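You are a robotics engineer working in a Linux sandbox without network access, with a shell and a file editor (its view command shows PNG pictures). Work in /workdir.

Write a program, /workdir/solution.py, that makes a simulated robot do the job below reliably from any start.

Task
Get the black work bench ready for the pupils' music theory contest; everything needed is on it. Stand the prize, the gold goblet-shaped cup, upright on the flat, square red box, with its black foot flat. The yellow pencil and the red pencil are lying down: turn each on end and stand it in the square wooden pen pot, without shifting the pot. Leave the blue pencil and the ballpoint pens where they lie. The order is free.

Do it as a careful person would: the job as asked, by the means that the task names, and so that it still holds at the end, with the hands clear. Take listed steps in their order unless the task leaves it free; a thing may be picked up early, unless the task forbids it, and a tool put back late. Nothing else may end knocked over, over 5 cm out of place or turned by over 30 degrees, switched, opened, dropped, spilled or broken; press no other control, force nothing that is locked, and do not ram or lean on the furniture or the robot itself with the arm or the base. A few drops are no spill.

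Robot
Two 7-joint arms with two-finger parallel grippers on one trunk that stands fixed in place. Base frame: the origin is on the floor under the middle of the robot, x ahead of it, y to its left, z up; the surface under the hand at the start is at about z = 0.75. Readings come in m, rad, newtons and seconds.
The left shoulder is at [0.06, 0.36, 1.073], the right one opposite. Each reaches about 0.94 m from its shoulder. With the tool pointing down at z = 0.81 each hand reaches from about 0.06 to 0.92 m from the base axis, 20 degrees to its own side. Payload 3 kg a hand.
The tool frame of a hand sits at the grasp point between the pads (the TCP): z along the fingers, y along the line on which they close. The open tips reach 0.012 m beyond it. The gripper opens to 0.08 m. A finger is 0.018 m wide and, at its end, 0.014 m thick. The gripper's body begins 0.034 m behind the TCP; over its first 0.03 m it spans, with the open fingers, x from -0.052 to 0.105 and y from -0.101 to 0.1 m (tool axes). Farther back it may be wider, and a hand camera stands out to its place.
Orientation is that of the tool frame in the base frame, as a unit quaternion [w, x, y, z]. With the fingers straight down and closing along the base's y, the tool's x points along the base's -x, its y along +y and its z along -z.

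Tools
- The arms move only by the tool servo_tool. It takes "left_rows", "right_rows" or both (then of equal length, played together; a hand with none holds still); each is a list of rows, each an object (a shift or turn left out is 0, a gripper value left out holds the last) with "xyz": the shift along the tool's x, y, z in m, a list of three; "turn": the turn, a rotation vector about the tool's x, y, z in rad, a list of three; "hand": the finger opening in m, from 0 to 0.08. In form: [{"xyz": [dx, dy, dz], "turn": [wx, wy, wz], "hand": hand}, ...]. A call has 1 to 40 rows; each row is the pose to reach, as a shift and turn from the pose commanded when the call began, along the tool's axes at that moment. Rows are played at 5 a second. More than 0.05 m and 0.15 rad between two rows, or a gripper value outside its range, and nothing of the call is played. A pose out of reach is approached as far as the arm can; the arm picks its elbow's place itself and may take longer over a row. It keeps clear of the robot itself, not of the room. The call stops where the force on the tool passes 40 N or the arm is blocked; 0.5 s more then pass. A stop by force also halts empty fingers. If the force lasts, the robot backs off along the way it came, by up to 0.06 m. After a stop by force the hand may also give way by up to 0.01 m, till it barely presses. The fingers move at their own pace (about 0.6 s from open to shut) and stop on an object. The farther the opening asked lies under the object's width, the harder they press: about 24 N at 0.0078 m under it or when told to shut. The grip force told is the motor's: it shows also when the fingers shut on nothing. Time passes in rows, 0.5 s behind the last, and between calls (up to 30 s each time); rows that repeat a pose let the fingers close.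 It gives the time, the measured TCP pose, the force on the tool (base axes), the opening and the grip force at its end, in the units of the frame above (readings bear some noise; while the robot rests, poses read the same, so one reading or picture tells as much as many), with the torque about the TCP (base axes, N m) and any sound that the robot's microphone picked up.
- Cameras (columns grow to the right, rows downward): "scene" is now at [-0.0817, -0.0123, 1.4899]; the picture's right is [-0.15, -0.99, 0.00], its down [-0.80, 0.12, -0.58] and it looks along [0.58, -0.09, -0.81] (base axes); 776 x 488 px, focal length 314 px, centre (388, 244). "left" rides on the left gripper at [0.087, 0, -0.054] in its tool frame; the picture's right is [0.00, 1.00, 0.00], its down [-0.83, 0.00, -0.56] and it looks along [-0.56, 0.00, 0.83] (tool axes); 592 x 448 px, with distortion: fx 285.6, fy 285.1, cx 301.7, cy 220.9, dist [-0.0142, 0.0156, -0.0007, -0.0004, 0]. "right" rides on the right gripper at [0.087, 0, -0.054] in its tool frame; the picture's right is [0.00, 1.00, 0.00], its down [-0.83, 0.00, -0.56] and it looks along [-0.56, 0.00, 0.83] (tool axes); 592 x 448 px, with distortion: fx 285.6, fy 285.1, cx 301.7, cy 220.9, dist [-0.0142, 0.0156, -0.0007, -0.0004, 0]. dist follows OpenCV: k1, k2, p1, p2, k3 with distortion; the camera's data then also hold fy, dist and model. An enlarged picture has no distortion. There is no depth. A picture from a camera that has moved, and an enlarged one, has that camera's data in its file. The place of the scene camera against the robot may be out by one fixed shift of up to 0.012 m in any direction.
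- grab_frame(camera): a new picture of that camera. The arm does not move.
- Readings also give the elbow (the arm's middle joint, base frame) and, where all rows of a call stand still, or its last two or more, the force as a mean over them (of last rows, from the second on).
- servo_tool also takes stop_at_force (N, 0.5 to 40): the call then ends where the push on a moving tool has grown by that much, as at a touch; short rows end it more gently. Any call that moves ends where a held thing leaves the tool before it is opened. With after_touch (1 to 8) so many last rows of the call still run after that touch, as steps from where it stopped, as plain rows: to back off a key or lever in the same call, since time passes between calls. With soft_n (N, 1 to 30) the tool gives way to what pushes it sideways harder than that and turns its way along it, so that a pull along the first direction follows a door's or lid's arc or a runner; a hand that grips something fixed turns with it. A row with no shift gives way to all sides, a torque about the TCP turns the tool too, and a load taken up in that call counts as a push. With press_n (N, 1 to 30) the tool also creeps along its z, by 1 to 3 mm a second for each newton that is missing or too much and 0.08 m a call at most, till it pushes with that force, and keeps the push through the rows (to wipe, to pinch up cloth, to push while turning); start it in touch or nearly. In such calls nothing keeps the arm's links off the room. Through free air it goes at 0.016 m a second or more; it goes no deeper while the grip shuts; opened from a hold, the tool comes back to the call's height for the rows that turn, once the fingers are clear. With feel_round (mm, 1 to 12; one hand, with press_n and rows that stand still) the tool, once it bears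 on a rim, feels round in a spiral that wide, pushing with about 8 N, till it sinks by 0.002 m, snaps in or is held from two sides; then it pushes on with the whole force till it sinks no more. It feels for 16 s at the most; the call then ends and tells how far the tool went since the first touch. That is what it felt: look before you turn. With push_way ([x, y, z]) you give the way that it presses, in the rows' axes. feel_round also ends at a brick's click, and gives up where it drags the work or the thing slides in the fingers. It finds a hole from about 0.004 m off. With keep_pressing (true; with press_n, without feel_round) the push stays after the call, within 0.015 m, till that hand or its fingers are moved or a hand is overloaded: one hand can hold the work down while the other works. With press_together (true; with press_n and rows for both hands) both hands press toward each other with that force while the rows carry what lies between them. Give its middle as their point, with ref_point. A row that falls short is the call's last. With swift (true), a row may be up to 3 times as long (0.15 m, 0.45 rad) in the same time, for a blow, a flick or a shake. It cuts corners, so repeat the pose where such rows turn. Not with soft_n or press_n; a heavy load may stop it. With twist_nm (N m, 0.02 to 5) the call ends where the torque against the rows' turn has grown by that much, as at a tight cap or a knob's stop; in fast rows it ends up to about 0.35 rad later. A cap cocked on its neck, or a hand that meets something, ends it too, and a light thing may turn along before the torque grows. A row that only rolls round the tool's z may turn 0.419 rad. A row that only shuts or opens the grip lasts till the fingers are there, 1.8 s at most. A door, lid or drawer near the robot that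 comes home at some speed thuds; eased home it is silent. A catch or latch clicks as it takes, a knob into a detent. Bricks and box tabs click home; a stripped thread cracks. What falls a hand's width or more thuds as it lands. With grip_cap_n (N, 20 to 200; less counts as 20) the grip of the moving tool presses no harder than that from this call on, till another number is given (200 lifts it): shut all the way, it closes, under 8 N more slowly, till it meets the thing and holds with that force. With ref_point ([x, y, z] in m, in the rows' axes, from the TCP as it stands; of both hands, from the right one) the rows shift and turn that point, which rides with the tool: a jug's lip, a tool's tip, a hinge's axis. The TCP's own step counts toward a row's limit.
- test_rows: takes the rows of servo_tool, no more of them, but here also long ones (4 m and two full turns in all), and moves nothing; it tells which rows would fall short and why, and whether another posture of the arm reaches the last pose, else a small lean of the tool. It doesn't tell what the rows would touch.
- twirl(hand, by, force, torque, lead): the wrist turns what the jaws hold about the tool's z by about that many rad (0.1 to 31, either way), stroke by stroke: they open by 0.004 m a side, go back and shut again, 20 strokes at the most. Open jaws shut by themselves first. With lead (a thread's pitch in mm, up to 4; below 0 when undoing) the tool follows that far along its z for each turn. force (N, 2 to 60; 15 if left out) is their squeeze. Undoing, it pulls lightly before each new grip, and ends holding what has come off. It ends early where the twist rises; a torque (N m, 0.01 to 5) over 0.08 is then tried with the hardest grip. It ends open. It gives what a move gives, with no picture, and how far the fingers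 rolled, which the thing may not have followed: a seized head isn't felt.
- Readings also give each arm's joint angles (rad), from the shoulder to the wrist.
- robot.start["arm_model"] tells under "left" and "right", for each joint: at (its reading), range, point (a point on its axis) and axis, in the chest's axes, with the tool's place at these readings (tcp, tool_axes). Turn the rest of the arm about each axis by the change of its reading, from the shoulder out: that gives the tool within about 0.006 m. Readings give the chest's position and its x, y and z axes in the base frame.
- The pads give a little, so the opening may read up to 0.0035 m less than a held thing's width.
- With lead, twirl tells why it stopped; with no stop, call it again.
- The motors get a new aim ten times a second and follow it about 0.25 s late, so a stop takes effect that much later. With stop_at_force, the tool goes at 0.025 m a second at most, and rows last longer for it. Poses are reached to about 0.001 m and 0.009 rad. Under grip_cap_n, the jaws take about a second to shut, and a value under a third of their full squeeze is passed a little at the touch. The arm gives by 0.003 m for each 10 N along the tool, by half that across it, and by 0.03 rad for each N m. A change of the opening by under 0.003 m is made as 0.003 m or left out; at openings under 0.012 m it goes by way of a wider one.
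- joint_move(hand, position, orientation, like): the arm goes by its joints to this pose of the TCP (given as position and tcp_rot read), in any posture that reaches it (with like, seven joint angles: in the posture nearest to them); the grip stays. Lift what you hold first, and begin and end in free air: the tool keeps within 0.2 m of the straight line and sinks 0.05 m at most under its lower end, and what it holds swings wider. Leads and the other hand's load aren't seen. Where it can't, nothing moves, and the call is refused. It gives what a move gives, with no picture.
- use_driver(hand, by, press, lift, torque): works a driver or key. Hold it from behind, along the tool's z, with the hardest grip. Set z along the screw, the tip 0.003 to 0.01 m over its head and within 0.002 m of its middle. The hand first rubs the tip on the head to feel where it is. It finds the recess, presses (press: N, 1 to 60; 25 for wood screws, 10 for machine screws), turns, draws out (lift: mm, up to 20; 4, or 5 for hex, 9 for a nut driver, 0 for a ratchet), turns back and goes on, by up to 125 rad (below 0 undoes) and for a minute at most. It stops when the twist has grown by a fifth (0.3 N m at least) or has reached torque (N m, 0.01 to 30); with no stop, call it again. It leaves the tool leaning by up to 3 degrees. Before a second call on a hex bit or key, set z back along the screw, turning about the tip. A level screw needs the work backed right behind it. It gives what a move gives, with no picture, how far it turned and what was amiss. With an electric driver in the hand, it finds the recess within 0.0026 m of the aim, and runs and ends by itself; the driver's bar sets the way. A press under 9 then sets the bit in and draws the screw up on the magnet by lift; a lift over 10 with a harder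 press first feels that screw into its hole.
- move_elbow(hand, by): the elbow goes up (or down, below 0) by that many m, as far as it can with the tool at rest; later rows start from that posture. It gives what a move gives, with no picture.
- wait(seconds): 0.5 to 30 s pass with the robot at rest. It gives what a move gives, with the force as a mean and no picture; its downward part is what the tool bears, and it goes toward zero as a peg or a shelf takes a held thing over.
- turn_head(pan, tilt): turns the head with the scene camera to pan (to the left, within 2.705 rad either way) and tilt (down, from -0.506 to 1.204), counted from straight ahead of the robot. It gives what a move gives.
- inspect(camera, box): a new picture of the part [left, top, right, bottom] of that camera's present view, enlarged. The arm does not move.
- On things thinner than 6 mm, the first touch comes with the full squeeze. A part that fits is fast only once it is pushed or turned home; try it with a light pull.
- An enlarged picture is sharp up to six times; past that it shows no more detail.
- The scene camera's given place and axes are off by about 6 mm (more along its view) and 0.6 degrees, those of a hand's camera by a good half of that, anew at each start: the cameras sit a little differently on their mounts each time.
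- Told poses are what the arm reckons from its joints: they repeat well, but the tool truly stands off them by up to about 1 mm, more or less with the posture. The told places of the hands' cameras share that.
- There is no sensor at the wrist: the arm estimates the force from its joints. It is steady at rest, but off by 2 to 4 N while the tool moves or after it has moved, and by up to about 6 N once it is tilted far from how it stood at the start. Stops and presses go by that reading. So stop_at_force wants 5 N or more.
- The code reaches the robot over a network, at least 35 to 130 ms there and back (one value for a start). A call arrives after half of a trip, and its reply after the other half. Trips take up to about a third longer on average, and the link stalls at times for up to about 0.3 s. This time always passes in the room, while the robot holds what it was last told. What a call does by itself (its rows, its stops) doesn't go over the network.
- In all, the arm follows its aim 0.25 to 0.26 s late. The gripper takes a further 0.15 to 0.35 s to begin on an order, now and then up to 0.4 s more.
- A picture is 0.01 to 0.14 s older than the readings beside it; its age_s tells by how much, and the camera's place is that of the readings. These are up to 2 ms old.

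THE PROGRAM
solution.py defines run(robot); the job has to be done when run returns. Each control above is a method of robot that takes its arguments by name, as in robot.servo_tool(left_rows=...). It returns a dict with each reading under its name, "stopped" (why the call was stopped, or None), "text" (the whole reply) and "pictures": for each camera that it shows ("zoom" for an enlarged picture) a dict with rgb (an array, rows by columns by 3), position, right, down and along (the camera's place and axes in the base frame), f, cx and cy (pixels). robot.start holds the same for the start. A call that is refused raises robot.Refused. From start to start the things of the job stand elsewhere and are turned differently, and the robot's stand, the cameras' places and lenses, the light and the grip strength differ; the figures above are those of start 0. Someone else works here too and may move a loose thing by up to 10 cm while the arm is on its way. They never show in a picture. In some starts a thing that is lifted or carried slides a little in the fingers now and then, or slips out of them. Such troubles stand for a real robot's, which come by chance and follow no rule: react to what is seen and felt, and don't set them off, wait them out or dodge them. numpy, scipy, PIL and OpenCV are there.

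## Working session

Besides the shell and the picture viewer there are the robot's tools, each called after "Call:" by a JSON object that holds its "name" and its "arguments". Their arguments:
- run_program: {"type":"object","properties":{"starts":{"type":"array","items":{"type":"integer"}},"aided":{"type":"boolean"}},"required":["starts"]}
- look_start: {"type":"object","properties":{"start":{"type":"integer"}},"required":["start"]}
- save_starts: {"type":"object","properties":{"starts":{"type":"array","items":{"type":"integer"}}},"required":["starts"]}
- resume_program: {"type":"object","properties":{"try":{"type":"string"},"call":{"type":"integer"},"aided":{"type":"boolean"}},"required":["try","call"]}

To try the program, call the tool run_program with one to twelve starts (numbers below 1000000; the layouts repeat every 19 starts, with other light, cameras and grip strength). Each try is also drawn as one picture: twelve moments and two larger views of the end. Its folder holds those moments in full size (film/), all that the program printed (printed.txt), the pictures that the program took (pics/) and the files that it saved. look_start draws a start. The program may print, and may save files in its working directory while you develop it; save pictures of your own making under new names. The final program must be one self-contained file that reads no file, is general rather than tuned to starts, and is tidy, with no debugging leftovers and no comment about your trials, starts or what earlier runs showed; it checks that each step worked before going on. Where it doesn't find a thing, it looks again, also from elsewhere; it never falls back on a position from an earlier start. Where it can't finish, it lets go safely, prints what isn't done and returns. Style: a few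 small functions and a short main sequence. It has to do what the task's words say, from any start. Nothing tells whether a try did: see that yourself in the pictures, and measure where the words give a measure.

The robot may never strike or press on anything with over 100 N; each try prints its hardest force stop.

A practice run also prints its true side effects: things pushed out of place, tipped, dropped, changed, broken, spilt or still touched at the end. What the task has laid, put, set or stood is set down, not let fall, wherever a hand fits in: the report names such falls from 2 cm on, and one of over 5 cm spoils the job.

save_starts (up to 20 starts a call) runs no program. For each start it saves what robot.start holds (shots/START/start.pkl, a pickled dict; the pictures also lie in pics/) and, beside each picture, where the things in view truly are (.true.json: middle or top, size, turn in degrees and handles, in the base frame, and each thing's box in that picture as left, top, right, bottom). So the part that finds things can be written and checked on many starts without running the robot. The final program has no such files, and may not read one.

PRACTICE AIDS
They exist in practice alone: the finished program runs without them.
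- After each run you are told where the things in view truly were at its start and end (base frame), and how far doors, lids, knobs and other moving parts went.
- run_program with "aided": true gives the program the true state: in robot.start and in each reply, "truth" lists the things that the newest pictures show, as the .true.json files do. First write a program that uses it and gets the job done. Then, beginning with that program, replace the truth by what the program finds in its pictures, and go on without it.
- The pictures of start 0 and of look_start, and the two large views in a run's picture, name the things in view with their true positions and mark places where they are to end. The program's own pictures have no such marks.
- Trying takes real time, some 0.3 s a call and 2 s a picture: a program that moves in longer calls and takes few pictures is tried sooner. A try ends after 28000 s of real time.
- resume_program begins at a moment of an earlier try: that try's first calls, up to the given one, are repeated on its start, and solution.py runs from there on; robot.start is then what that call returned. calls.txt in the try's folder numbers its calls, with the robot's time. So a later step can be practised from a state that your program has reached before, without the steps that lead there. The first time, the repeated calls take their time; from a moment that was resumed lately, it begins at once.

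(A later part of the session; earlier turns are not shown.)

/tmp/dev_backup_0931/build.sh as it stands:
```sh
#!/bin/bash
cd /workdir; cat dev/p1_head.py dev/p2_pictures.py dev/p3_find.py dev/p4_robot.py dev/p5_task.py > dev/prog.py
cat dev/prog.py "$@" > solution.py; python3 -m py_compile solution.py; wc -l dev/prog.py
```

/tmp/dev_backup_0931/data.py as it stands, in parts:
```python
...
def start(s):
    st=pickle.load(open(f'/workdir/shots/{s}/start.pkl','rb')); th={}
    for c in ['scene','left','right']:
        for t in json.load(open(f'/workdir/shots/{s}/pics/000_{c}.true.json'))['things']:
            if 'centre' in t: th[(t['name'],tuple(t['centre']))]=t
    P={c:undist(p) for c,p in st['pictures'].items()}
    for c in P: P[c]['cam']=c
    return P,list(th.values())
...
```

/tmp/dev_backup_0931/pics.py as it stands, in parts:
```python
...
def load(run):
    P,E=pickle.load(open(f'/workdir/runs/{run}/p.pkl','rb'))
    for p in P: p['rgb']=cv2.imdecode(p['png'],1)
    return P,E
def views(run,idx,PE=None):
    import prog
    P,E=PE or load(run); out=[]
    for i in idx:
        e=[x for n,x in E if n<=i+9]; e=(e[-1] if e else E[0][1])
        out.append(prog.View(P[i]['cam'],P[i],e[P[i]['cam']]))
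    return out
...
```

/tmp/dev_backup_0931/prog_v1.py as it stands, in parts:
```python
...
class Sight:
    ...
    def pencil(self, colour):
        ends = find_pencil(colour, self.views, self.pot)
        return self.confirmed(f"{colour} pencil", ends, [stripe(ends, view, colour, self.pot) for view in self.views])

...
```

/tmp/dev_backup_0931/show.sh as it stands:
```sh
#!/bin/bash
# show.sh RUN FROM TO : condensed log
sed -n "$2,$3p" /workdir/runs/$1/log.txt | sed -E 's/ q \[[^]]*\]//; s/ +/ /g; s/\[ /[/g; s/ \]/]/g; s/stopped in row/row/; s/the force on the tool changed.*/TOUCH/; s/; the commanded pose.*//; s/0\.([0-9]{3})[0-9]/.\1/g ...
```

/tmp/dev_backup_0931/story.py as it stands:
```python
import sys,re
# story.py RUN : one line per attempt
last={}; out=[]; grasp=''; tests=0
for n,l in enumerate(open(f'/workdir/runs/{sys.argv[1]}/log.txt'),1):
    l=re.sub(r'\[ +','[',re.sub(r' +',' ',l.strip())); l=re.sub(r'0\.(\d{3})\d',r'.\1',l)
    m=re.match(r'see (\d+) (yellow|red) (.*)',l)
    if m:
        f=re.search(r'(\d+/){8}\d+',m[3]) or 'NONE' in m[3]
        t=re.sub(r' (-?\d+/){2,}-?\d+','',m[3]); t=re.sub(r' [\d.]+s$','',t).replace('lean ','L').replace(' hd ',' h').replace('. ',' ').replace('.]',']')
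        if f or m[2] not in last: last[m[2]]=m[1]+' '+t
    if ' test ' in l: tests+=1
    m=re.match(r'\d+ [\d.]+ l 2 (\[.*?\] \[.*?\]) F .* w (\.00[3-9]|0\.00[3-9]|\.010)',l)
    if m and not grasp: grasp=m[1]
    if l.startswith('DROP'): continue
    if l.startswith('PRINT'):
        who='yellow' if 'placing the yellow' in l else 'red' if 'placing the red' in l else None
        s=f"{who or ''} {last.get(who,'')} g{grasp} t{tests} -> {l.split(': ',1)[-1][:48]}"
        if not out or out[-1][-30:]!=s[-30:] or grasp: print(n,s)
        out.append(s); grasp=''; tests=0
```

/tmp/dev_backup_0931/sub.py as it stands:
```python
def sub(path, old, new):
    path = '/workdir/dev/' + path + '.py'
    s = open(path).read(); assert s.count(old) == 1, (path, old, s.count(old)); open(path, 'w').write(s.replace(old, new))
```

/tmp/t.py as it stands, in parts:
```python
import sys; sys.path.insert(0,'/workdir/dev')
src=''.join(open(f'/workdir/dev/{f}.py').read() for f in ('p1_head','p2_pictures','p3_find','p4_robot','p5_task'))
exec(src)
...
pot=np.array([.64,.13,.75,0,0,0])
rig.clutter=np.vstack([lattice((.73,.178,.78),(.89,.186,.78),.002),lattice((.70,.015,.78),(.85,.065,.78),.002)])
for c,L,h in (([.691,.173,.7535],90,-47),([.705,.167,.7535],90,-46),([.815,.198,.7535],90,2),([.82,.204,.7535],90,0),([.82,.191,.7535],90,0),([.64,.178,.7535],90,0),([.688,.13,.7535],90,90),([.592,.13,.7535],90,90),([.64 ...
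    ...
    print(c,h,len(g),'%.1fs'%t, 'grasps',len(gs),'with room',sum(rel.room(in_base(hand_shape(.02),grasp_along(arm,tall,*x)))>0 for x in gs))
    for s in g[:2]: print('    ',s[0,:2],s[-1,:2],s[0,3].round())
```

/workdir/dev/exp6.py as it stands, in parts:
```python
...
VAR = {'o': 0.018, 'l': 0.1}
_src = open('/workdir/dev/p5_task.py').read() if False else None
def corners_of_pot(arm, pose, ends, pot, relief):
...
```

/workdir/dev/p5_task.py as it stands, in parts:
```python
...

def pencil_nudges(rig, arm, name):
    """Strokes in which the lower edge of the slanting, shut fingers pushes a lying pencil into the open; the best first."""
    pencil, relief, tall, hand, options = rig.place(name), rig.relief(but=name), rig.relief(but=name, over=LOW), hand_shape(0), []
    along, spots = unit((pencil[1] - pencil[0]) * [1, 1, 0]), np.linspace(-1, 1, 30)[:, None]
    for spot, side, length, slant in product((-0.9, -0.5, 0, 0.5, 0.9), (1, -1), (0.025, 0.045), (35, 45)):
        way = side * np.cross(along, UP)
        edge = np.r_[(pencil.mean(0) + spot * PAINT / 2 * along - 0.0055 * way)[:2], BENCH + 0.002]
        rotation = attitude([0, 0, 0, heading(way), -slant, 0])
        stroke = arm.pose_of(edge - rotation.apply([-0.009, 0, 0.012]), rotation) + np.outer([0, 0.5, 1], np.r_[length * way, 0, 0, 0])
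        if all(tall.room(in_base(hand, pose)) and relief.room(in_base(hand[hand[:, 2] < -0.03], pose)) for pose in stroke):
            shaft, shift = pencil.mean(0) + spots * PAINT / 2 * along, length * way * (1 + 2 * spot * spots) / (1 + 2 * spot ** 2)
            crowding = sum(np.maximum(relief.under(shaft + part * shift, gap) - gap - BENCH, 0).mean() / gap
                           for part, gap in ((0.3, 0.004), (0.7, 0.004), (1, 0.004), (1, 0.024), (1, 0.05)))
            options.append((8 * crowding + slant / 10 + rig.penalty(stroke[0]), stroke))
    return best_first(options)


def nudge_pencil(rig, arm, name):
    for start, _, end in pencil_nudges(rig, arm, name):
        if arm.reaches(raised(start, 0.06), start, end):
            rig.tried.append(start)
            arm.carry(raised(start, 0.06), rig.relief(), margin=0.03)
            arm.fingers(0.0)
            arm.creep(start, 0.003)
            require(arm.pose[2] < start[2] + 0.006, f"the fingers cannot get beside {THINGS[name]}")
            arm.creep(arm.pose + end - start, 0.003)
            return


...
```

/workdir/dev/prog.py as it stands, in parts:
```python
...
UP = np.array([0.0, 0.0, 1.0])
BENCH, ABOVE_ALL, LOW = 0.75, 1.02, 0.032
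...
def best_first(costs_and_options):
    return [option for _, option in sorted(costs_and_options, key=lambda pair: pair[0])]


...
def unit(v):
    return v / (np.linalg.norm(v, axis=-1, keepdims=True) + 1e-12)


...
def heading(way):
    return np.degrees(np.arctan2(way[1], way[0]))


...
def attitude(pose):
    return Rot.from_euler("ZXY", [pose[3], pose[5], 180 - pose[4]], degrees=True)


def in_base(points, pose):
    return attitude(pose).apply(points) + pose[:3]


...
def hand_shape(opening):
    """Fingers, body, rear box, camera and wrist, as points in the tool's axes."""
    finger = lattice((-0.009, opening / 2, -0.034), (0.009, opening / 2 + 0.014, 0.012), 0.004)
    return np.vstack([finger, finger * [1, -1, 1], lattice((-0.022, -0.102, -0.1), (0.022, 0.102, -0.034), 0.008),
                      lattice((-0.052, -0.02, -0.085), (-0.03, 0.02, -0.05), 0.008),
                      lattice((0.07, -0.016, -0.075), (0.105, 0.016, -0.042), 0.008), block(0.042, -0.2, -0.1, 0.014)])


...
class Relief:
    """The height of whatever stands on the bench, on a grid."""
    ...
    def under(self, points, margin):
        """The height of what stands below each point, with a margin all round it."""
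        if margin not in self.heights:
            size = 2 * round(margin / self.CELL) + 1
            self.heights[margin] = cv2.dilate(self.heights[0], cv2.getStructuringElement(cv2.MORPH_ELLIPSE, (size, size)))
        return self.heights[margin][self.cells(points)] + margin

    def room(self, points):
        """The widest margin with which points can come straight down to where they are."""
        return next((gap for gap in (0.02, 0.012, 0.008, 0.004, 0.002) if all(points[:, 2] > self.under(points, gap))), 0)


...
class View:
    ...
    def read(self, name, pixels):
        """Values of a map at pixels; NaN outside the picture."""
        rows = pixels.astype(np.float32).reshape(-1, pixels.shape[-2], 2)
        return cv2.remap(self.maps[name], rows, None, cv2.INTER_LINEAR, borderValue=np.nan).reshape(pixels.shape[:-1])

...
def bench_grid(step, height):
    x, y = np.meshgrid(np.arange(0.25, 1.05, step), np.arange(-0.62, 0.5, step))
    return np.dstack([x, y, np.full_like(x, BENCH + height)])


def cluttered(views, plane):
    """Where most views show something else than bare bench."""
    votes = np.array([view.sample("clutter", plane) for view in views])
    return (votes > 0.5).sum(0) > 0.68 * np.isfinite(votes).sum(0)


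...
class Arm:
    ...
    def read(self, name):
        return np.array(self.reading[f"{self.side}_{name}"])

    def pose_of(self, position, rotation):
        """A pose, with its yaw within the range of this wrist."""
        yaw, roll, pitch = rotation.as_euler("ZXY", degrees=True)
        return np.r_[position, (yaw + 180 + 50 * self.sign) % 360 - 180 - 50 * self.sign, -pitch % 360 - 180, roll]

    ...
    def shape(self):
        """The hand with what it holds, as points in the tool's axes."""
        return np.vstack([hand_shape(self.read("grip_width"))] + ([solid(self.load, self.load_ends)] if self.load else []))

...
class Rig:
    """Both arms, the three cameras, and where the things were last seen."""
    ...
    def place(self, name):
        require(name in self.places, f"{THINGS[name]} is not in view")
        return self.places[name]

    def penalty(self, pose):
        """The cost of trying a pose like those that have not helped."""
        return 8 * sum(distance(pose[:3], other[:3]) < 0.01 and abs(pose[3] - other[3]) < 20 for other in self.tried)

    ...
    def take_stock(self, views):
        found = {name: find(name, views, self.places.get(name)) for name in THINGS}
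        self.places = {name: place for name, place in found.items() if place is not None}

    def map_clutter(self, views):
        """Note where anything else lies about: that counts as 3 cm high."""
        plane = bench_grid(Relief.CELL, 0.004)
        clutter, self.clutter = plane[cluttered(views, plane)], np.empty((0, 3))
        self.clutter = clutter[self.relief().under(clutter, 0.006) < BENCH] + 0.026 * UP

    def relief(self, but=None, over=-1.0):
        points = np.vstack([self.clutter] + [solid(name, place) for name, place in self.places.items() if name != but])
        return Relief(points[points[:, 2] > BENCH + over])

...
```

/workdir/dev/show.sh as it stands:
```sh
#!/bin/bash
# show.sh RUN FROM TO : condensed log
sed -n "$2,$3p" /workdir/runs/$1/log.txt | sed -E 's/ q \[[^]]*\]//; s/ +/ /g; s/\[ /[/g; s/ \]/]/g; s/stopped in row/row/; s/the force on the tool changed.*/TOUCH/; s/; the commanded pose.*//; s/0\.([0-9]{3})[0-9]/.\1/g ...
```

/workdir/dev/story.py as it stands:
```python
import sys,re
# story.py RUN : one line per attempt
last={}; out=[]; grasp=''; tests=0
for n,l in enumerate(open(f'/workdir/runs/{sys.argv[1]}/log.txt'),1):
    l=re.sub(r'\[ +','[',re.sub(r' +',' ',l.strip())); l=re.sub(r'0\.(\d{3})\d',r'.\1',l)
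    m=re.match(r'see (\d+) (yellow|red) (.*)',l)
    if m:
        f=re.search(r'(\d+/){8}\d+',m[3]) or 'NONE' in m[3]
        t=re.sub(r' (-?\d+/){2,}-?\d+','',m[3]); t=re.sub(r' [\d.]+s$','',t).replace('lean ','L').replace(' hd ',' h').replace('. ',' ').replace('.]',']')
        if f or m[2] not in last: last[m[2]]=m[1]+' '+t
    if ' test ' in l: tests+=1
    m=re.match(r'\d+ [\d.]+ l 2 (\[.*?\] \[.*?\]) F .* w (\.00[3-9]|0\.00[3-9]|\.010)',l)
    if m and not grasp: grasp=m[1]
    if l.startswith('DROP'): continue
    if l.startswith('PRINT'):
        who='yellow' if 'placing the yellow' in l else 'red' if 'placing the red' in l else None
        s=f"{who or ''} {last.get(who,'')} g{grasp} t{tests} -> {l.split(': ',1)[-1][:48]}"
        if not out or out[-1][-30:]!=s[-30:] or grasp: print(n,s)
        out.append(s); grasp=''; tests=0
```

```bash
cd /workdir && python3 - <<'EOF'
import sys; sys.path.insert(0,'/workdir/dev')
from sub import sub
sub('p4_robot','''        """Note where anything else lies about: that counts as 3 cm high."""
        plane = bench_grid(Relief.CELL, 0.004)
        clutter, self.clutter = plane[cluttered(views, plane)], np.empty((0, 3))
        self.clutter = clutter[self.relief().under(clutter, 0.006) < BENCH] + 0.026 * UP
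''','''        """Note where anything else lies about: that counts as 3 cm high, or as 1 cm where it is as thin as a pencil."""
        plane, self.clutter = bench_grid(Relief.CELL, 0.004), np.empty((0, 3))
        mask = cluttered(views, plane) & (self.relief().under(plane.reshape(-1, 3), 0.006) < BENCH).reshape(plane.shape[:2])
        plane[..., 2] = BENCH + 0.01 + 0.02 * cv2.dilate(cv2.erode(np.uint8(mask), np.ones((7, 7))), np.ones((13, 13)))
        self.clutter = plane[mask]
''')
s=open('/tmp/t.py').read().replace('(.73,.178,.78),(.89,.186,.78)','(.73,.178,.76),(.89,.186,.76)')
open('/tmp/t.py','w').write(s)
EOF
python3 /tmp/t.py; dev/build.sh dev/wrap.py dev/drop2.py
cat > /tmp/c.py <<'EOF'
import sys; sys.path.insert(0,'/workdir/dev')
import prog, pics, numpy as np, cv2, pickle
from prog import *
class R: start=pickle.load(open('/workdir/shots/0/start.pkl','rb')); turn_head=lambda s,**k:0
ims=[]
for k in range(20,26):
    rig=Rig(R()); V=pics.views('015_start%d'%k,range(9))
    rig.take_stock(V); rig.map_clutter(V)
    h=cv2.dilate(rig.relief().heights[0],np.ones((2,2))); ims.append(np.clip((h[90:440,100:650]-.74)*5000,0,255).astype(np.uint8)[::-1,::-1])
cv2.imwrite('/tmp/a.png',np.vstack([np.hstack(ims[:3]),np.hstack(ims[3:])]))
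EOF
python3 /tmp/c.py
```

```text
[0.691, 0.173, 0.7535] -47 12 0.1s grasps 8 with room 3
     [0.665 0.196] [0.698 0.227] 43.0
     [0.644 0.215] [0.677 0.246] 43.0
[0.705, 0.167, 0.7535] -46 10 0.1s grasps 12 with room 3
     [0.659 0.21 ] [0.691 0.241] 44.0
     [0.659 0.21 ] [0.677 0.227] 44.0
[0.815, 0.198, 0.7535] 2 32 0.1s grasps 37 with room 0
     [0.815 0.192] [0.814 0.237] 92.0
     [0.815 0.195] [0.814 0.24 ] 92.0
[0.82, 0.204, 0.7535] 0 32 0.1s grasps 39 with room 0
     [0.82  0.198] [0.82  0.243] 90.0
     [0.82  0.201] [0.82  0.246] 90.0
[0.82, 0.191, 0.7535] 0 30 0.2s grasps 37 with room 0
     [0.82  0.185] [0.82 0.21] 90.0
     [0.82  0.185] [0.82 0.23] 90.0
[0.64, 0.178, 0.7535] 0 4 0.1s grasps 2 with room 2
     [0.577 0.175] [0.577 0.22 ] 90.0
     [0.703 0.175] [0.703 0.22 ] 90.0
[0.688, 0.13, 0.7535] 90 2 0.1s grasps 2 with room 1
     [0.685 0.193] [0.73  0.193] 0.0
     [0.685 0.193] [0.71  0.193] 0.0
[0.592, 0.13, 0.7535] 90 4 0.1s grasps 2 with room 2
     [0.595 0.193] [0.55  0.193] -180.0
     [0.595 0.067] [0.55  0.067] -180.0
[0.64, 0.082, 0.7535] 0 2 0.1s grasps 2 with room 1
     [0.577 0.085] [0.577 0.04 ] -90.0
     [0.577 0.085] [0.577 0.06 ] -90.0
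877 dev/prog.py
```

View /tmp/a.png

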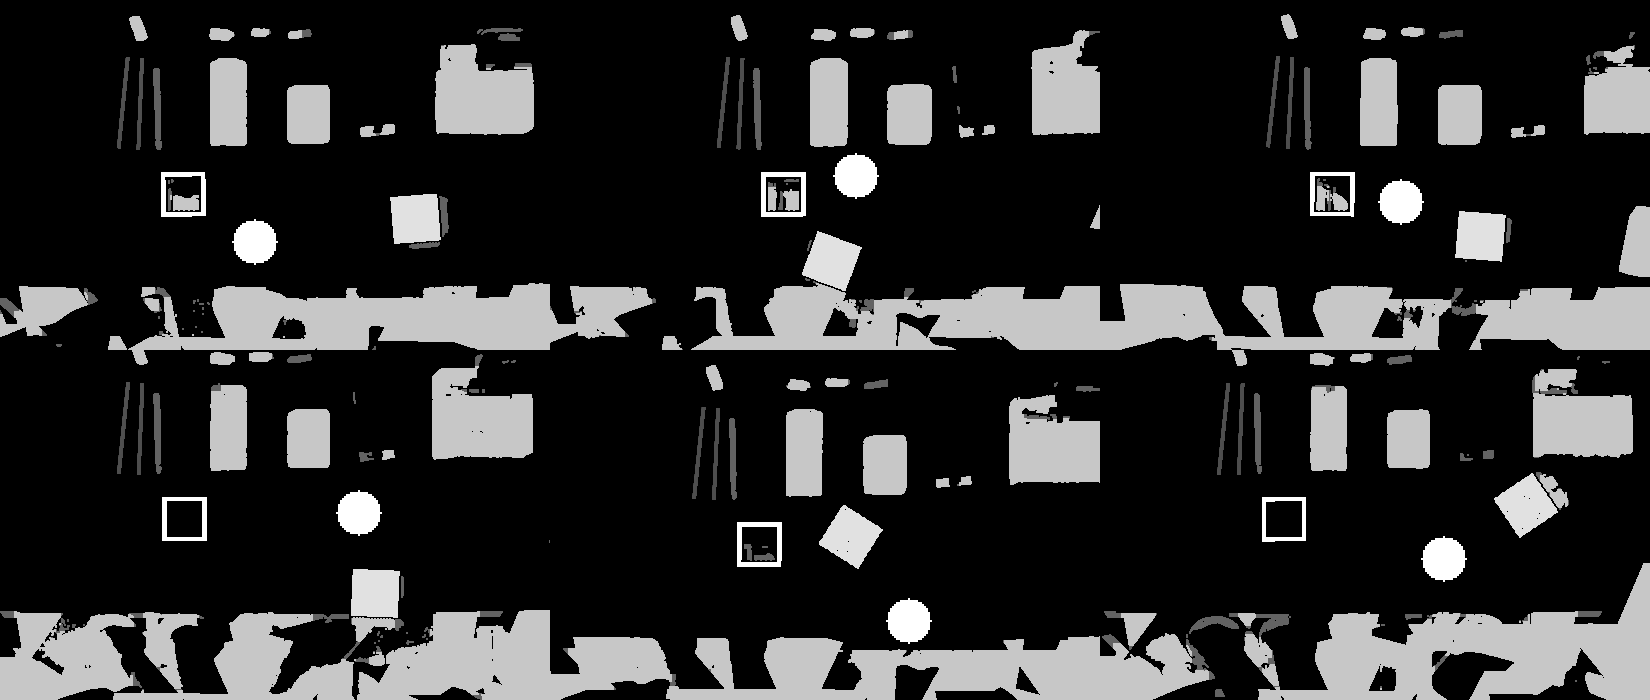

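Call:
{"name": "run_program", "arguments": {"starts": [25,35], "aided": true}}

```text
start 25: the program ran to its end; ended at 776 s after 968 calls; force stops 0; side effects: none; picture: runs/022_start25/film.png
truly, at the start (base frame, m): cup trophy middle [0.559, -0.191, 0.85], turned 151.0 degrees; medal box middle [0.667, -0.356, 0.767], turned 124.0 degrees; pencil middle [0.81, 0.252, 0.754], turned -6.0 degrees; pencil middle [0.81, 0.217, 0.754], turned -2.0 degrees; pen pot middle [0.64, 0.13, 0.795], turned 0.0 degrees
truly, at the end (base frame, m): cup trophy middle [0.559, -0.191, 0.85], turned 151.0 degrees; medal box middle [0.667, -0.356, 0.767], turned 124.0 degrees; pencil middle [0.81, 0.252, 0.754], turned -6.0 degrees; pencil middle [0.805, 0.198, 0.754], turned 2.0 degrees; label printer power key middle [0.774, -0.394, 0.776], slid to -0.0 (shut 0.0, open 0.003); label printer clear key middle [0.774, -0.44, 0.776], slid to -0.0 (shut 0.0, open 0.003); label printer letter z key middle [0.799, -0.392, 0.776], slid to -0.0 (shut 0.0, open 0.003); label printer letter x key middle [0.799, -0.409, 0.776], slid to -0.0 (shut 0.0, open 0.003); label printer letter c key middle [0.799, -0.426, 0.776], slid to -0.0 (shut 0.0, open 0.003); label printer letter a key middle [0.817, -0.387, 0.776], slid to -0.0 (shut 0.0, open 0.003); label printer letter v key middle [0.799, -0.443, 0.776], slid to -0.0 (shut 0.0, open 0.003); label printer letter s key middle [0.817, -0.404, 0.776], slid to -0.0 (shut 0.0, open 0.003); label printer letter d key middle [0.817, -0.421, 0.776], slid to -0.0 (shut 0.0, open 0.003); label printer letter b key middle [0.799, -0.46, 0.776], slid to -0.0 (shut 0.0, open 0.003); label printer letter f key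 middle [0.817, -0.438, 0.776], slid to -0.0 (shut 0.0, open 0.003); label printer letter q key middle [0.835, -0.382, 0.776], slid to -0.0 (shut 0.0, open 0.003)
truly, parts that move: label printer power key slides from 0 (shut) to 3 (open) mm: -0 at the start, -0 to -0 on the way, -0 at the end; label printer clear key slides from 0 (shut) to 3 (open) mm: -0 at the start, -0 to -0 on the way, -0 at the end; label printer letter z key slides from 0 (shut) to 3 (open) mm: -0 at the start, -0 to -0 on the way, -0 at the end; label printer letter x key slides from 0 (shut) to 3 (open) mm: -0 at the start, -0 to -0 on the way, -0 at the end; label printer letter c key slides from 0 (shut) to 3 (open) mm: -0 at the start, -0 to -0 on the way, -0 at the end; label printer letter a key slides from 0 (shut) to 3 (open) mm: -0 at the start, -0 to -0 on the way, -0 at the end; label printer letter v key slides from 0 (shut) to 3 (open) mm: -0 at the start, -0 to -0 on the way, -0 at the end; label printer letter s key slides from 0 (shut) to 3 (open) mm: -0 at the start, -0 to -0 on the way, -0 at the end

start 35: the program ran to its end; ended at 741 s after 498 calls; force stops 0; side effects: none; picture: runs/022_start35/film.png
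truly, at the start (base frame, m): cup trophy middle [0.41, -0.208, 0.85], turned -38.0 degrees; medal box middle [0.57, -0.372, 0.767], turned 92.0 degrees; pencil middle [0.71, 0.202, 0.754], turned -6.0 degrees; pen pot top [0.54, 0.08, 0.755], turned 0.0 degrees; pencil middle [0.71, 0.167, 0.754], turned -2.0 degrees; pen pot middle [0.54, 0.08, 0.795], turned 0.0 degrees; pencil middle [0.71, 0.132, 0.754], turned 2.0 degrees; air conditioner remote battery cover middle [0.654, -0.01, 0.78], turned to 0.0 degrees (shut 0.0, open 115.0); air conditioner remote cooler key middle [0.702, 0.006, 0.774], slid to -0.0 (shut 0.0, open 0.003); air conditioner remote warmer key middle [0.726, 0.006, 0.774], slid to -0.0 (shut 0.0, open 0.003); air conditioner remote timer key middle [0.702, -0.026, 0.774], slid to -0.0 (shut 0.0, open 0.003); air conditioner remote power key middle [0.75, 0.006, 0.774], slid to -0.0 (shut 0.0, open 0.003); air conditioner remote middle [0.72, -0.01, 0.761], turned -90.0 degrees; air conditioner remote swing key middle [0.726, -0.026, 0.774], slid to -0.0 (shut 0.0, open 0.003); mobile phone home key middle [0.666, -0.307, 0.759], slid to -0.0 (shut 0.0, open 0.001); battery tester test key middle [0.663, -0.17, 0.774], slid to -0.0 (shut 0.0, open 0.003)
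truly, at the end (base frame, m): cup trophy middle [0.41, -0.208, 0.85], turned -38.0 degrees; medal box middle [0.57, -0.372, 0.767], turned 92.0 degrees; pencil middle [0.71, 0.202, 0.754], turned -6.0 degrees; pen pot top [0.54, 0.08, 0.755], turned 0.0 degrees; pencil middle [0.706, 0.104, 0.754], turned 2.0 degrees; label printer power key middle [0.674, -0.444, 0.776], slid to -0.0 (shut 0.0, open 0.003); label printer letter z key middle [0.699, -0.442, 0.776], slid to -0.0 (shut 0.0, open 0.003); label printer letter a key middle [0.717, -0.437, 0.776], slid to -0.0 (shut 0.0, open 0.003); label printer letter q key middle [0.735, -0.432, 0.776], slid to -0.0 (shut 0.0, open 0.003); label printer letter x key middle [0.699, -0.459, 0.776], slid to -0.0 (shut 0.0, open 0.003); label printer letter s key middle [0.717, -0.454, 0.776], slid to -0.0 (shut 0.0, open 0.003); label printer letter w key middle [0.735, -0.449, 0.776], slid to -0.0 (shut 0.0, open 0.003); mobile phone home key middle [0.666, -0.307, 0.759], slid to -0.0 (shut 0.0, open 0.001); label printer letter c key middle [0.699, -0.476, 0.776], slid to -0.0 (shut 0.0, open 0.003); label printer letter d key middle [0.717, -0.471, 0.776], slid to -0.0 (shut 0.0, open 0.003); label printer letter e key middle [0.735, -0.466, 0.776], slid to -0.0 (shut 0.0, open 0.003)
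truly, parts that move: air conditioner remote battery cover turns from 0 (shut) to 115 (open) degrees: 0 at the start, 0 to 0 on the way, 0 at the end; air conditioner remote cooler key slides from 0 (shut) to 3 (open) mm: -0 at the start, -0 to -0 on the way, -0 at the end; air conditioner remote warmer key slides from 0 (shut) to 3 (open) mm: -0 at the start, -0 to -0 on the way, -0 at the end; air conditioner remote timer key slides from 0 (shut) to 3 (open) mm: -0 at the start, -0 to -0 on the way, -0 at the end; air conditioner remote power key slides from 0 (shut) to 3 (open) mm: -0 at the start, -0 to -0 on the way, -0 at the end; air conditioner remote swing key slides from 0 (shut) to 3 (open) mm: -0 at the start, -0 to -0 on the way, -0 at the end; mobile phone home key slides from 0 (shut) to 1 (open) mm: -0 at the start, -0 to -0 on the way, -0 at the end; battery tester test key slides from 0 (shut) to 3 (open) mm: -0 at the start, -0 to -0 on the way, -0 at the end
```

```bash
cd /workdir && for r in 022_start25 022_start35; do echo == $r; python3 dev/story.py $r | cut -c1-190; grep TRUTH runs/$r/log.txt; done
```

```text
== 022_start25
59 red 8 [.820 .216 .753] L90 h-2 ERR [10 -0 -0] -2/30 g[0.762 .219 .764] [-182.1 -15.1 -0.2] t24 -> laid 0.175 0.068 2
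135 red 23 [.815 .199 .754] L89 h2 ERR [10 1 0] 2/30 g t38 -> something is in the way of the left hand
932   g t0 -> the red pencil
TRUTH l(0.810 0.252 0.754 -6) l(0.810 0.217 0.754 -2) t(0.640 0.130 0.795 0) l(0.810 0.182 0.754 2)
TRUTH l(0.810 0.252 0.754 -6) l(0.805 0.198 0.754 2) t(0.640 0.130 0.795 0) l(0.810 0.182 0.754 2)
TRUTH l(0.810 0.252 0.754 -6) l(0.805 0.198 0.754 2) t(0.640 0.130 0.795 0) l(0.810 0.182 0.754 2)
TRUTH l(0.810 0.252 0.754 -6) l(0.805 0.198 0.754 2) t(0.640 0.130 0.795 0) l(0.810 0.181 0.754 2)
TRUTH l(0.810 0.252 0.754 -6) l(0.805 0.198 0.754 2) t(0.640 0.130 0.795 0) l(0.809 0.181 0.754 2)
TRUTH l(0.810 0.252 0.754 -6) l(0.805 0.198 0.754 2) t(0.640 0.130 0.795 0) l(0.809 0.181 0.754 2)
TRUTH l(0.810 0.252 0.754 -6) l(0.805 0.198 0.754 2) t(0.640 0.130 0.795 0) l(0.809 0.181 0.754 1)
TRUTH l(0.810 0.252 0.754 -6) l(0.805 0.198 0.754 2) t(0.640 0.130 0.795 0) l(0.809 0.181 0.754 1)
TRUTH l(0.810 0.252 0.754 -6) l(0.805 0.198 0.754 2) t(0.640 0.130 0.795 0) l(0.808 0.181 0.754 1)
TRUTH l(0.810 0.252 0.754 -6) l(0.805 0.198 0.754 2) t(0.640 0.130 0.795 0) l(0.808 0.181 0.754 1)
== 022_start35
42 red 8 [.720 .166 0.754 ] L90 h-2 ERR [11 -0 -0] -2/30 g[.663 .169 .764] [-2.1 15.3 -0.1] t6 -> laid 0.175 0.068 2
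109 red 23 [.714 .147 .753] L90 h2 ERR [11 1 -0] 2/30 g t22 -> something is in the way of the left hand
205 red 59 [.715 .105 .754] L89 h1 ERR [10 2 0] 2/30 g t11 -> the left hand got no good hold
252 red 77 [.715 .105 0.754 ] L90 h2 ERR [10 3 -0] 2/30 g t11 -> something is in the way of the left hand
394 red 131 [.716 .106 0.754 ] L90 h1 ERR [10 2 0] 2/30 g t12 -> the left hand fell short
446 red 140 [.715 .106 .753] L90 h1 ERR [10 2 -0] 2/30 g t17 -> something is in the way of the left hand
465   g t0 -> the red pencil
TRUTH l(0.710 0.202 0.754 -6) l(0.710 0.167 0.754 -2) t(0.540 0.080 0.795 0) l(0.710 0.132 0.754 2)
TRUTH l(0.710 0.202 0.754 -6) l(0.704 0.147 0.754 2) t(0.540 0.080 0.795 0) l(0.710 0.132 0.754 2)
TRUTH l(0.710 0.202 0.754 -6) l(0.706 0.102 0.754 2) t(0.540 0.080 0.795 0) l(0.711 0.094 0.754 2)
TRUTH l(0.710 0.202 0.754 -6) l(0.705 0.103 0.754 2) t(0.540 0.080 0.795 0) l(0.711 0.094 0.754 2)
TRUTH l(0.710 0.202 0.754 -6) l(0.706 0.103 0.754 2) t(0.540 0.080 0.795 0) l(0.712 0.095 0.754 2)
TRUTH l(0.710 0.202 0.754 -6) l(0.706 0.103 0.754 2) t(0.540 0.080 0.795 0) l(0.712 0.095 0.754 2)
TRUTH l(0.710 0.202 0.754 -6) l(0.706 0.104 0.754 2) t(0.540 0.080 0.795 0) l(0.712 0.096 0.754 1)
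TRUTH l(0.710 0.202 0.754 -6) l(0.706 0.104 0.754 2) t(0.540 0.080 0.795 0) l(0.712 0.096 0.754 1)
TRUTH l(0.710 0.202 0.754 -6) l(0.706 0.104 0.754 2) t(0.540 0.080 0.795 0) l(0.712 0.096 0.754 1)
TRUTH l(0.710 0.202 0.754 -6) l(0.706 0.104 0.754 2) t(0.540 0.080 0.795 0) l(0.712 0.096 0.754 1)
```

```bash
cd /workdir && dev/show.sh 022_start25 78 135 | grep -v "see " | cut -c1-200 | awk 'NR<8 || NR>24' ; echo; dev/show.sh 022_start35 62 109 | grep -v "see " | cut -c1-200
```

```text
TRUTH l(0.810 0.252 0.754 -6) l(0.805 0.198 0.754 2) t(0.640 0.130 0.795 0) l(0.810 0.182 0.754 2)
84 136.2 r 11 [0.72 -.109 1.1405] [89.7 0.3 0.] F [-0.5, -1.9, 0.9] w 0.08 0.0 
85 test 8 left hand would fall short: row 3, 4, 5, 6, 7, 8 (row 3: the arm is stretched; short by 0.023 m and 0.122 rad; no clear posture reaches the last pose from here)
86 test 8 ok
87 test 20 left hand would fall short: row 16, 17, 18, 19, 20 (row 16: joint 2, 7 at its end (1 is at the shoulder); short by 0.01 m and 1.187 rad; another posture of the
88 test 20 left hand would fall short: row 16, 17, 18, 19, 20 (row 16: joint 2, 7 at its end (1 is at the shoulder); short by 0.011 m and 1.344 rad; another posture of th
89 test 20 left hand would fall short: row 16, 17, 18, 19, 20 (row 16: joint 2, 7 at its end (1 is at the shoulder); short by 0.012 m and 1.344 rad; another posture of th
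116 test 12 left hand would fall short: row 4, 5, 6, 7, 8, 9, 10, 11, 12 (row 4: joint 2, 7 at its end (1 is at the shoulder); short by 0.007 m and 0.401 rad; another pos
117 test 12 left hand would fall short: row 4, 5, 6, 7, 8, 9, 10, 11, 12 (row 4: the arm is stretched; short by 0.1 m and 5.515 rad; another posture of the arm reaches th
118 test 12 left hand would fall short: row 4, 5, 6, 7, 8, 9, 10, 11, 12 (row 4: the arm is stretched; short by 0.091 m and 5.219 rad; another posture of the arm reaches 
119 test 12 left hand would fall short: row 4, 5, 6, 7, 8, 9, 10, 11, 12 (row 4: joint 2, 7 at its end (1 is at the shoulder); short by 0.009 m and 0.541 rad; another pos
120 test 12 left hand would fall short: row 3, 4, 5, 6, 7, 8, 9, 10, 11, 12 (row 3: the arm is stretched; short by 0.057 m and 0.436 rad; no clear posture reaches the las
121 test 12 left hand would fall short: row 4, 5, 6, 7, 8, 9, 10, 11, 12 (row 4: joint 2, 7 at its end (1 is at the shoulder); short by 0.008 m and 0.471 rad; another pos
122 test 12 left hand would fall short: row 3, 4, 5, 6, 7, 8, 9, 10, 11, 12 (row 3: the arm is stretched; short by 0.063 m and 0.524 rad; another posture of the arm reach
123 test 12 left hand would fall short: row 4, 5, 6, 7, 8, 9, 10, 11, 12 (row 4: joint 2, 7 at its end (1 is at the shoulder); short by 0.008 m and 0.436 rad; another pos
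124 test 12 left hand would fall short: row 3, 4, 5, 6, 7, 8, 9, 10, 11, 12 (row 3: the arm is stretched; short by 0.092 m and 0.75 rad; no clear posture reaches the last
125 test 12 left hand would fall short: row 4, 5, 6, 7, 8, 9, 10, 11, 12 (row 4: joint 2, 7 at its end (1 is at the shoulder); short by 0.009 m and 0.541 rad; another pos
126 test 12 left hand would fall short: row 4, 5, 6, 7, 8, 9, 10, 11, 12 (row 4: joint 2, 7 at its end (1 is at the shoulder); short by 0.007 m and 0.401 rad; another pos
127 test 12 left hand would fall short: row 4, 5, 6, 7, 8, 9, 10, 11, 12 (row 4: the arm is stretched; short by 0.1 m and 5.515 rad; another posture of the arm reaches th
128 test 12 left hand would fall short: row 4, 5, 6, 7, 8, 9, 10, 11, 12 (row 4: joint 2, 7 at its end (1 is at the shoulder); short by 0.008 m and 0.471 rad; another pos
129 test 12 left hand would fall short: row 3, 4, 5, 6, 7, 8, 9, 10, 11, 12 (row 3: the arm is stretched; short by 0.063 m and 0.524 rad; another posture of the arm reach
130 test 12 left hand would fall short: row 4, 5, 6, 7, 8, 9, 10, 11, 12 (row 4: joint 2, 7 at its end (1 is at the shoulder); short by 0.01 m and 0.506 rad; another post
131 test 12 left hand would fall short: row 4, 5, 6, 7, 8, 9, 10, 11, 12 (row 4: the arm is stretched; short by 0.091 m and 5.219 rad; another posture of the arm reaches 
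132 test 12 left hand would fall short: row 3, 4, 5, 6, 7, 8, 9, 10, 11, 12 (row 3: the arm is stretched; short by 0.057 m and 0.436 rad; no clear posture reaches the las
133 test 12 left hand would fall short: row 3, 4, 5, 6, 7, 8, 9, 10, 11, 12 (row 3: the arm is stretched; short by 0.092 m and 0.75 rad; no clear posture reaches the last
134 test 12 left hand would fall short: row 4, 5, 6, 7, 8, 9, 10, 11, 12 (row 4: the arm is stretched; short by 0.081 m and 0.14 rad; no clear posture reaches the last po
135 test 12 left hand would fall short: row 4, 5, 6, 7, 8, 9, 10, 11, 12 (row 4: the arm is stretched; short by 0.005 m and 0.017 rad; no clear posture reaches the last p
136 test 12 left hand would fall short: row 4, 5, 6, 7, 8, 9, 10, 11, 12 (row 4: the arm is stretched; short by 0.091 m and 0.192 rad; no clear posture reaches the last p
137 test 12 left hand would fall short: row 4, 5, 6, 7, 8, 9, 10, 11, 12 (row 4: the arm is stretched; short by 0.081 m and 0.14 rad; no clear posture reaches the last po
138 test 12 left hand would fall short: row 4, 5, 6, 7, 8, 9, 10, 11, 12 (row 4: the arm is stretched; short by 0.048 m and 0.087 rad; no clear posture reaches the last p
139 test 12 left hand would fall short: row 4, 5, 6, 7, 8, 9, 10, 11, 12 (row 4: the arm is stretched; short by 0.048 m and 0.087 rad; no clear posture reaches the last p
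140 test 12 left hand would fall short: row 4, 5, 6, 7, 8, 9, 10, 11, 12 (row 4: the arm is stretched; short by 0.062 m and 0.14 rad; no clear posture reaches the last po
141 test 12 left hand would fall short: row 4, 5, 6, 7, 8, 9, 10, 11, 12 (row 4: the arm is stretched; short by 0.005 m and 0.017 rad; no clear posture reaches the last p
142 test 12 left hand would fall short: row 4, 5, 6, 7, 8, 9, 10, 11, 12 (row 4: the arm is stretched; short by 0.024 m and 0.052 rad; no clear posture reaches the last p
PRINT While placing the red pencil: something is in the way of the left hand

67 135.9 r 9 [.620 -.158 1.1407] [89.8 0.3 0.] F [0.2, -0.9, -0.1] w .080 0.0 
68 test 8 left hand would fall short: row 4 (row 4: the arm is stretched; short by 0.012 m and 0.07 rad; another posture of the arm reaches the last pose)
69 test 8 ok
70 test 20 ok
71 137.8 l 2 [0.661 .360 1.1301] [-90.2 5. 0.] F [-0.3, 0.4, -0.7] w .019 0.0 
72 142.4 l 20 [0.773 .149 .903] [2.1 -8.3 -0.1] F [0.7, -0.2, 1.1] w .019 0.1 
76 144.7 l 3 [.773 .149 .903] [2.6 -7.7 -0.1] F [-0.1, 0.9, 0.4] w .019 0.0 
77 149.7 l 22 [.773 .149 .802] [2.6 -8.3 -0.] F [0.1, -0.1, 0.3] w .019 0.0 7 
81 151.9 l 3 [.772 .149 0.803] [2.6 -7.7 -0.1] F [0.6, 0.6, -0.4] w .019 0.1 
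82 154.4 l 9 [.772 .149 .770] [2.5 -8.3 -0.2] F [1.8, 0.2, 0.0] w .019 0.1 7 row 9 (left hand): TOUCH
83 155.6 l 3 [.772 .149 .770] [2.5 -8. 0.1] F [0.5, -0.4, 0.8] w .019 0.2 7 row 3 (left hand): TOUCH
84 156.6 l 2 [.772 .149 .770] [2.5 -8.1 0.1] F [1.1, -0.3, -0.2] w .019 0.1 
85 160.2 l 14 [.769 .148 1.0865] [2.5 -7.9 0.3] F [0.5, -0.4, -1.6] w .019 0.0 ['left hand out of reach, approached as far as the arm can: row 12 (row 12: the arm is stre
86 163.9 l 0 [.659 .360 1.1297] [-90.1 5. 0.] F [0.3, 0.3, 0.5] w .019 0.1 
90 test 12 left hand would fall short: row 4, 5, 6, 7, 8, 9, 10, 11, 12 (row 4: joint 2, 7 at its end (1 is at the shoulder); short by 0.005 m and 0.279 rad; another post
91 test 12 left hand would fall short: row 4, 5, 6, 7, 8, 9, 10, 11, 12 (row 4: joint 2, 7 at its end (1 is at the shoulder); short by 0.004 m and 0.227 rad; another post
92 test 12 left hand would fall short: row 4, 5, 6, 7, 8, 9, 10, 11, 12 (row 4: joint 2, 7 at its end (1 is at the shoulder); short by 0.006 m and 0.349 rad; another post
93 test 12 left hand would fall short: row 4, 5, 6, 7, 8, 9, 10, 11, 12 (row 4: joint 2, 7 at its end (1 is at the shoulder); short by 0.006 m and 0.332 rad; another post
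94 test 12 left hand would fall short: row 4, 5, 6, 7, 8, 9, 10, 11, 12 (row 4: joint 2, 7 at its end (1 is at the shoulder); short by 0.005 m and 0.314 rad; another post
95 test 12 left hand would fall short: row 4, 5, 6, 7, 8, 9, 10, 11, 12 (row 4: joint 2, 7 at its end (1 is at the shoulder); short by 0.004 m and 0.227 rad; another post
96 test 12 left hand would fall short: row 4, 5, 6, 7, 8, 9, 10, 11, 12 (row 4: joint 2, 7 at its end (1 is at the shoulder); short by 0.003 m and 0.175 rad; another post
97 test 12 left hand would fall short: row 4, 5, 6, 7, 8, 9, 10, 11, 12 (row 4: joint 2, 7 at its end (1 is at the shoulder); short by 0.008 m and 0.401 rad; another post
98 test 12 left hand would fall short: row 4, 5, 6, 7, 8, 9, 10, 11, 12 (row 4: joint 2, 7 at its end (1 is at the shoulder); short by 0.005 m and 0.314 rad; another post
99 test 12 left hand would fall short: row 4, 5, 6, 7, 8, 9, 10, 11, 12 (row 4: joint 2, 7 at its end (1 is at the shoulder); short by 0.005 m and 0.262 rad; another post
100 test 12 left hand would fall short: row 4, 5, 6, 7, 8, 9, 10, 11, 12 (row 4: joint 2, 7 at its end (1 is at the shoulder); short by 0.007 m and 0.384 rad; another pos
101 test 12 left hand would fall short: row 4, 5, 6, 7, 8, 9, 10, 11, 12 (row 4: joint 2, 7 at its end (1 is at the shoulder); short by 0.006 m and 0.332 rad; another pos
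102 test 12 left hand would fall short: row 4, 5, 6, 7, 8, 9, 10, 11, 12 (row 4: joint 2, 7 at its end (1 is at the shoulder); short by 0.008 m and 0.401 rad; another pos
103 test 12 left hand would fall short: row 4, 5, 6, 7, 8, 9, 10, 11, 12 (row 4: joint 2, 7 at its end (1 is at the shoulder); short by 0.005 m and 0.279 rad; another pos
104 test 12 left hand would fall short: row 4, 5, 6, 7, 8, 9, 10, 11, 12 (row 4: joint 2, 7 at its end (1 is at the shoulder); short by 0.003 m and 0.175 rad; another pos
105 test 12 left hand would fall short: row 4, 5, 6, 7, 8, 9, 10, 11, 12 (row 4: joint 2, 7 at its end (1 is at the shoulder); short by 0.006 m and 0.349 rad; another pos
106 test 12 left hand would fall short: row 4, 5, 6, 7, 8, 9, 10, 11, 12 (row 4: joint 2, 7 at its end (1 is at the shoulder); short by 0.005 m and 0.262 rad; another pos
107 test 12 left hand would fall short: row 4, 5, 6, 7, 8, 9, 10, 11, 12 (row 4: joint 2, 7 at its end (1 is at the shoulder); short by 0.007 m and 0.384 rad; another pos
108 test 12 ok
109 170.5 l 15 [.715 .152 0.827] [-87.7 -34.8 -0.] F [1.3, -0.4, -0.2] w .019 0.0 
110 171.9 l 2 [.715 .152 .827] [-87.7 -34.8 -0.] F [1.5, -0.4, -0.3] w 0.0 30.7 
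111 176.9 l 22 [.714 .153 .767] [-87.5 -35.3 0.] F [1.1, -0.8, 1.8] w 0.0 30.5 7 
112 178.9 l 16 [.715 .140 .767] [-87.5 -35.3 0.] F [0.8, -0.8, -0.8] w 0.0 30.0 7 row 7 (left hand): TOUCH
113 180.5 l 12 [.715 .132 0.768] [-87.5 -35.3 0.] F [2.1, -1.3, -0.6] w 0.0 30.0 7 row 5 (left hand): TOUCH
114 182.0 l 10 [.715 .126 .767] [-87.5 -35.3 0.] F [1.0, 0.6, 0.3] w 0.0 30.6 7 row 5 (left hand): TOUCH
115 183.5 l 8 [.716 .120 .767] [-87.5 -35.3 0.] F [0.4, 0.5, -0.1] w 0.0 30.5 7 row 5 (left hand): TOUCH
116 185.3 l 6 [.716 0.109 .767] [-87.7 -35.3 -0.] F [0.5, 0.7, -0.1] w 0.0 30.0 7 
PRINT While placing the red pencil: something is in the way of the left hand
```

```bash
cd /workdir && python3 - <<'EOF'
import sys; sys.path.insert(0,'/workdir/dev')
from sub import sub
s=open('/workdir/dev/p5_task.py').read()
a=s.index('def pencil_nudges'); b=s.index('def nudge_pencil')
new='''def pencil_nudges(rig, arm, name):
    """Strokes in which the lower edge of the slanting, shut fingers pushes a lying pencil into the open; the best first."""
    pencil, relief, tall, hand, options = rig.place(name), rig.relief(but=name), rig.relief(but=name, over=LOW), hand_shape(0), []
    half, spots = (pencil[1] - pencil[0]) * [0.5, 0.5, 0], np.linspace(-1, 1, 30)[:, None]
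    shaft = pencil.mean(0) + spots * half
    for spot, side, length, tilt in product((0, -0.5, 0.5, -0.9, 0.9), (1, -1), (0.025, 0.045), (22, -35, -45)):
        way = side * unit(np.cross(half, UP))
        edge = np.r_[(pencil.mean(0) + spot * half - 0.0055 * way)[:2], BENCH + 0.002]
        rotation = attitude([0, 0, 0, heading(-tilt * way), tilt, 0])
        start = arm.pose_of(edge - rotation.apply([0.009 * np.sign(tilt), 0, 0.012]), rotation)
        stroke = np.linspace(start, start + np.r_[length * way, 0, 0, 0], 3)
        sweep = np.linspace(shaft, shaft + length * way * (1 + 2 * spot * spots) / (1 + 2 * spot ** 2), 10)
        hits = np.array([relief.under(points, 0.002) > BENCH for points in sweep])
        if hits.any(0).mean() < hits[0].mean() + 0.15 and all(
                tall.room(in_base(hand, pose)) and relief.room(in_base(hand[hand[:, 2] < -0.03], pose)) for pose in stroke):
            crowding = sum(np.maximum(relief.under(sweep[-1], gap) - gap - BENCH, 0).mean() / gap for gap in (0.004, 0.024, 0.05))
            options.append((8 * crowding + abs(tilt) / 10 + abs(spot) + rig.penalty(start), stroke))
    return best_first(options)


'''
open('/workdir/dev/p5_task.py','w').write(s[:a]+new+s[b:])
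s=open('/tmp/t.py').read().replace('s[0,3].round()','s[0,3:5].round()')
open('/tmp/t.py','w').write(s)
EOF
python3 /tmp/t.py; dev/build.sh dev/wrap.py dev/drop2.py
```

```text
[0.691, 0.173, 0.7535] -47 11 0.1s grasps 8 with room 3
     [0.665 0.196] [0.698 0.227] [ 43. -45.]
     [0.644 0.215] [0.677 0.246] [ 43. -35.]
[0.705, 0.167, 0.7535] -46 8 0.1s grasps 12 with room 3
     [0.659 0.21 ] [0.691 0.241] [ 44. -45.]
     [0.659 0.21 ] [0.677 0.227] [ 44. -45.]
[0.815, 0.198, 0.7535] 2 30 0.1s grasps 37 with room 0
     [0.815 0.189] [0.814 0.234] [-88.  22.]
     [0.815 0.192] [0.814 0.237] [ 92. -35.]
[0.82, 0.204, 0.7535] 0 30 0.1s grasps 39 with room 0
     [0.82  0.195] [0.82 0.24] [-90.  22.]
     [0.82  0.198] [0.82  0.243] [ 90. -35.]
[0.82, 0.191, 0.7535] 0 18 0.1s grasps 37 with room 0
     [0.82  0.182] [0.82  0.207] [-90.  22.]
     [0.82  0.182] [0.82  0.227] [-90.  22.]
[0.64, 0.178, 0.7535] 0 4 0.1s grasps 2 with room 2
     [0.577 0.175] [0.577 0.22 ] [ 90. -45.]
     [0.703 0.175] [0.703 0.22 ] [ 90. -45.]
[0.688, 0.13, 0.7535] 90 2 0.1s grasps 2 with room 1
     [0.685 0.193] [0.73  0.193] [  0. -45.]
     [0.685 0.193] [0.71  0.193] [  0. -45.]
[0.592, 0.13, 0.7535] 90 4 0.1s grasps 2 with room 2
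     [0.595 0.193] [0.55  0.193] [-180.  -45.]
     [0.595 0.067] [0.55  0.067] [-180.  -45.]
[0.64, 0.082, 0.7535] 0 2 0.1s grasps 2 with room 1
     [0.577 0.085] [0.577 0.04 ] [-90. -45.]
     [0.577 0.085] [0.577 0.06 ] [-90. -45.]
880 dev/prog.py
```

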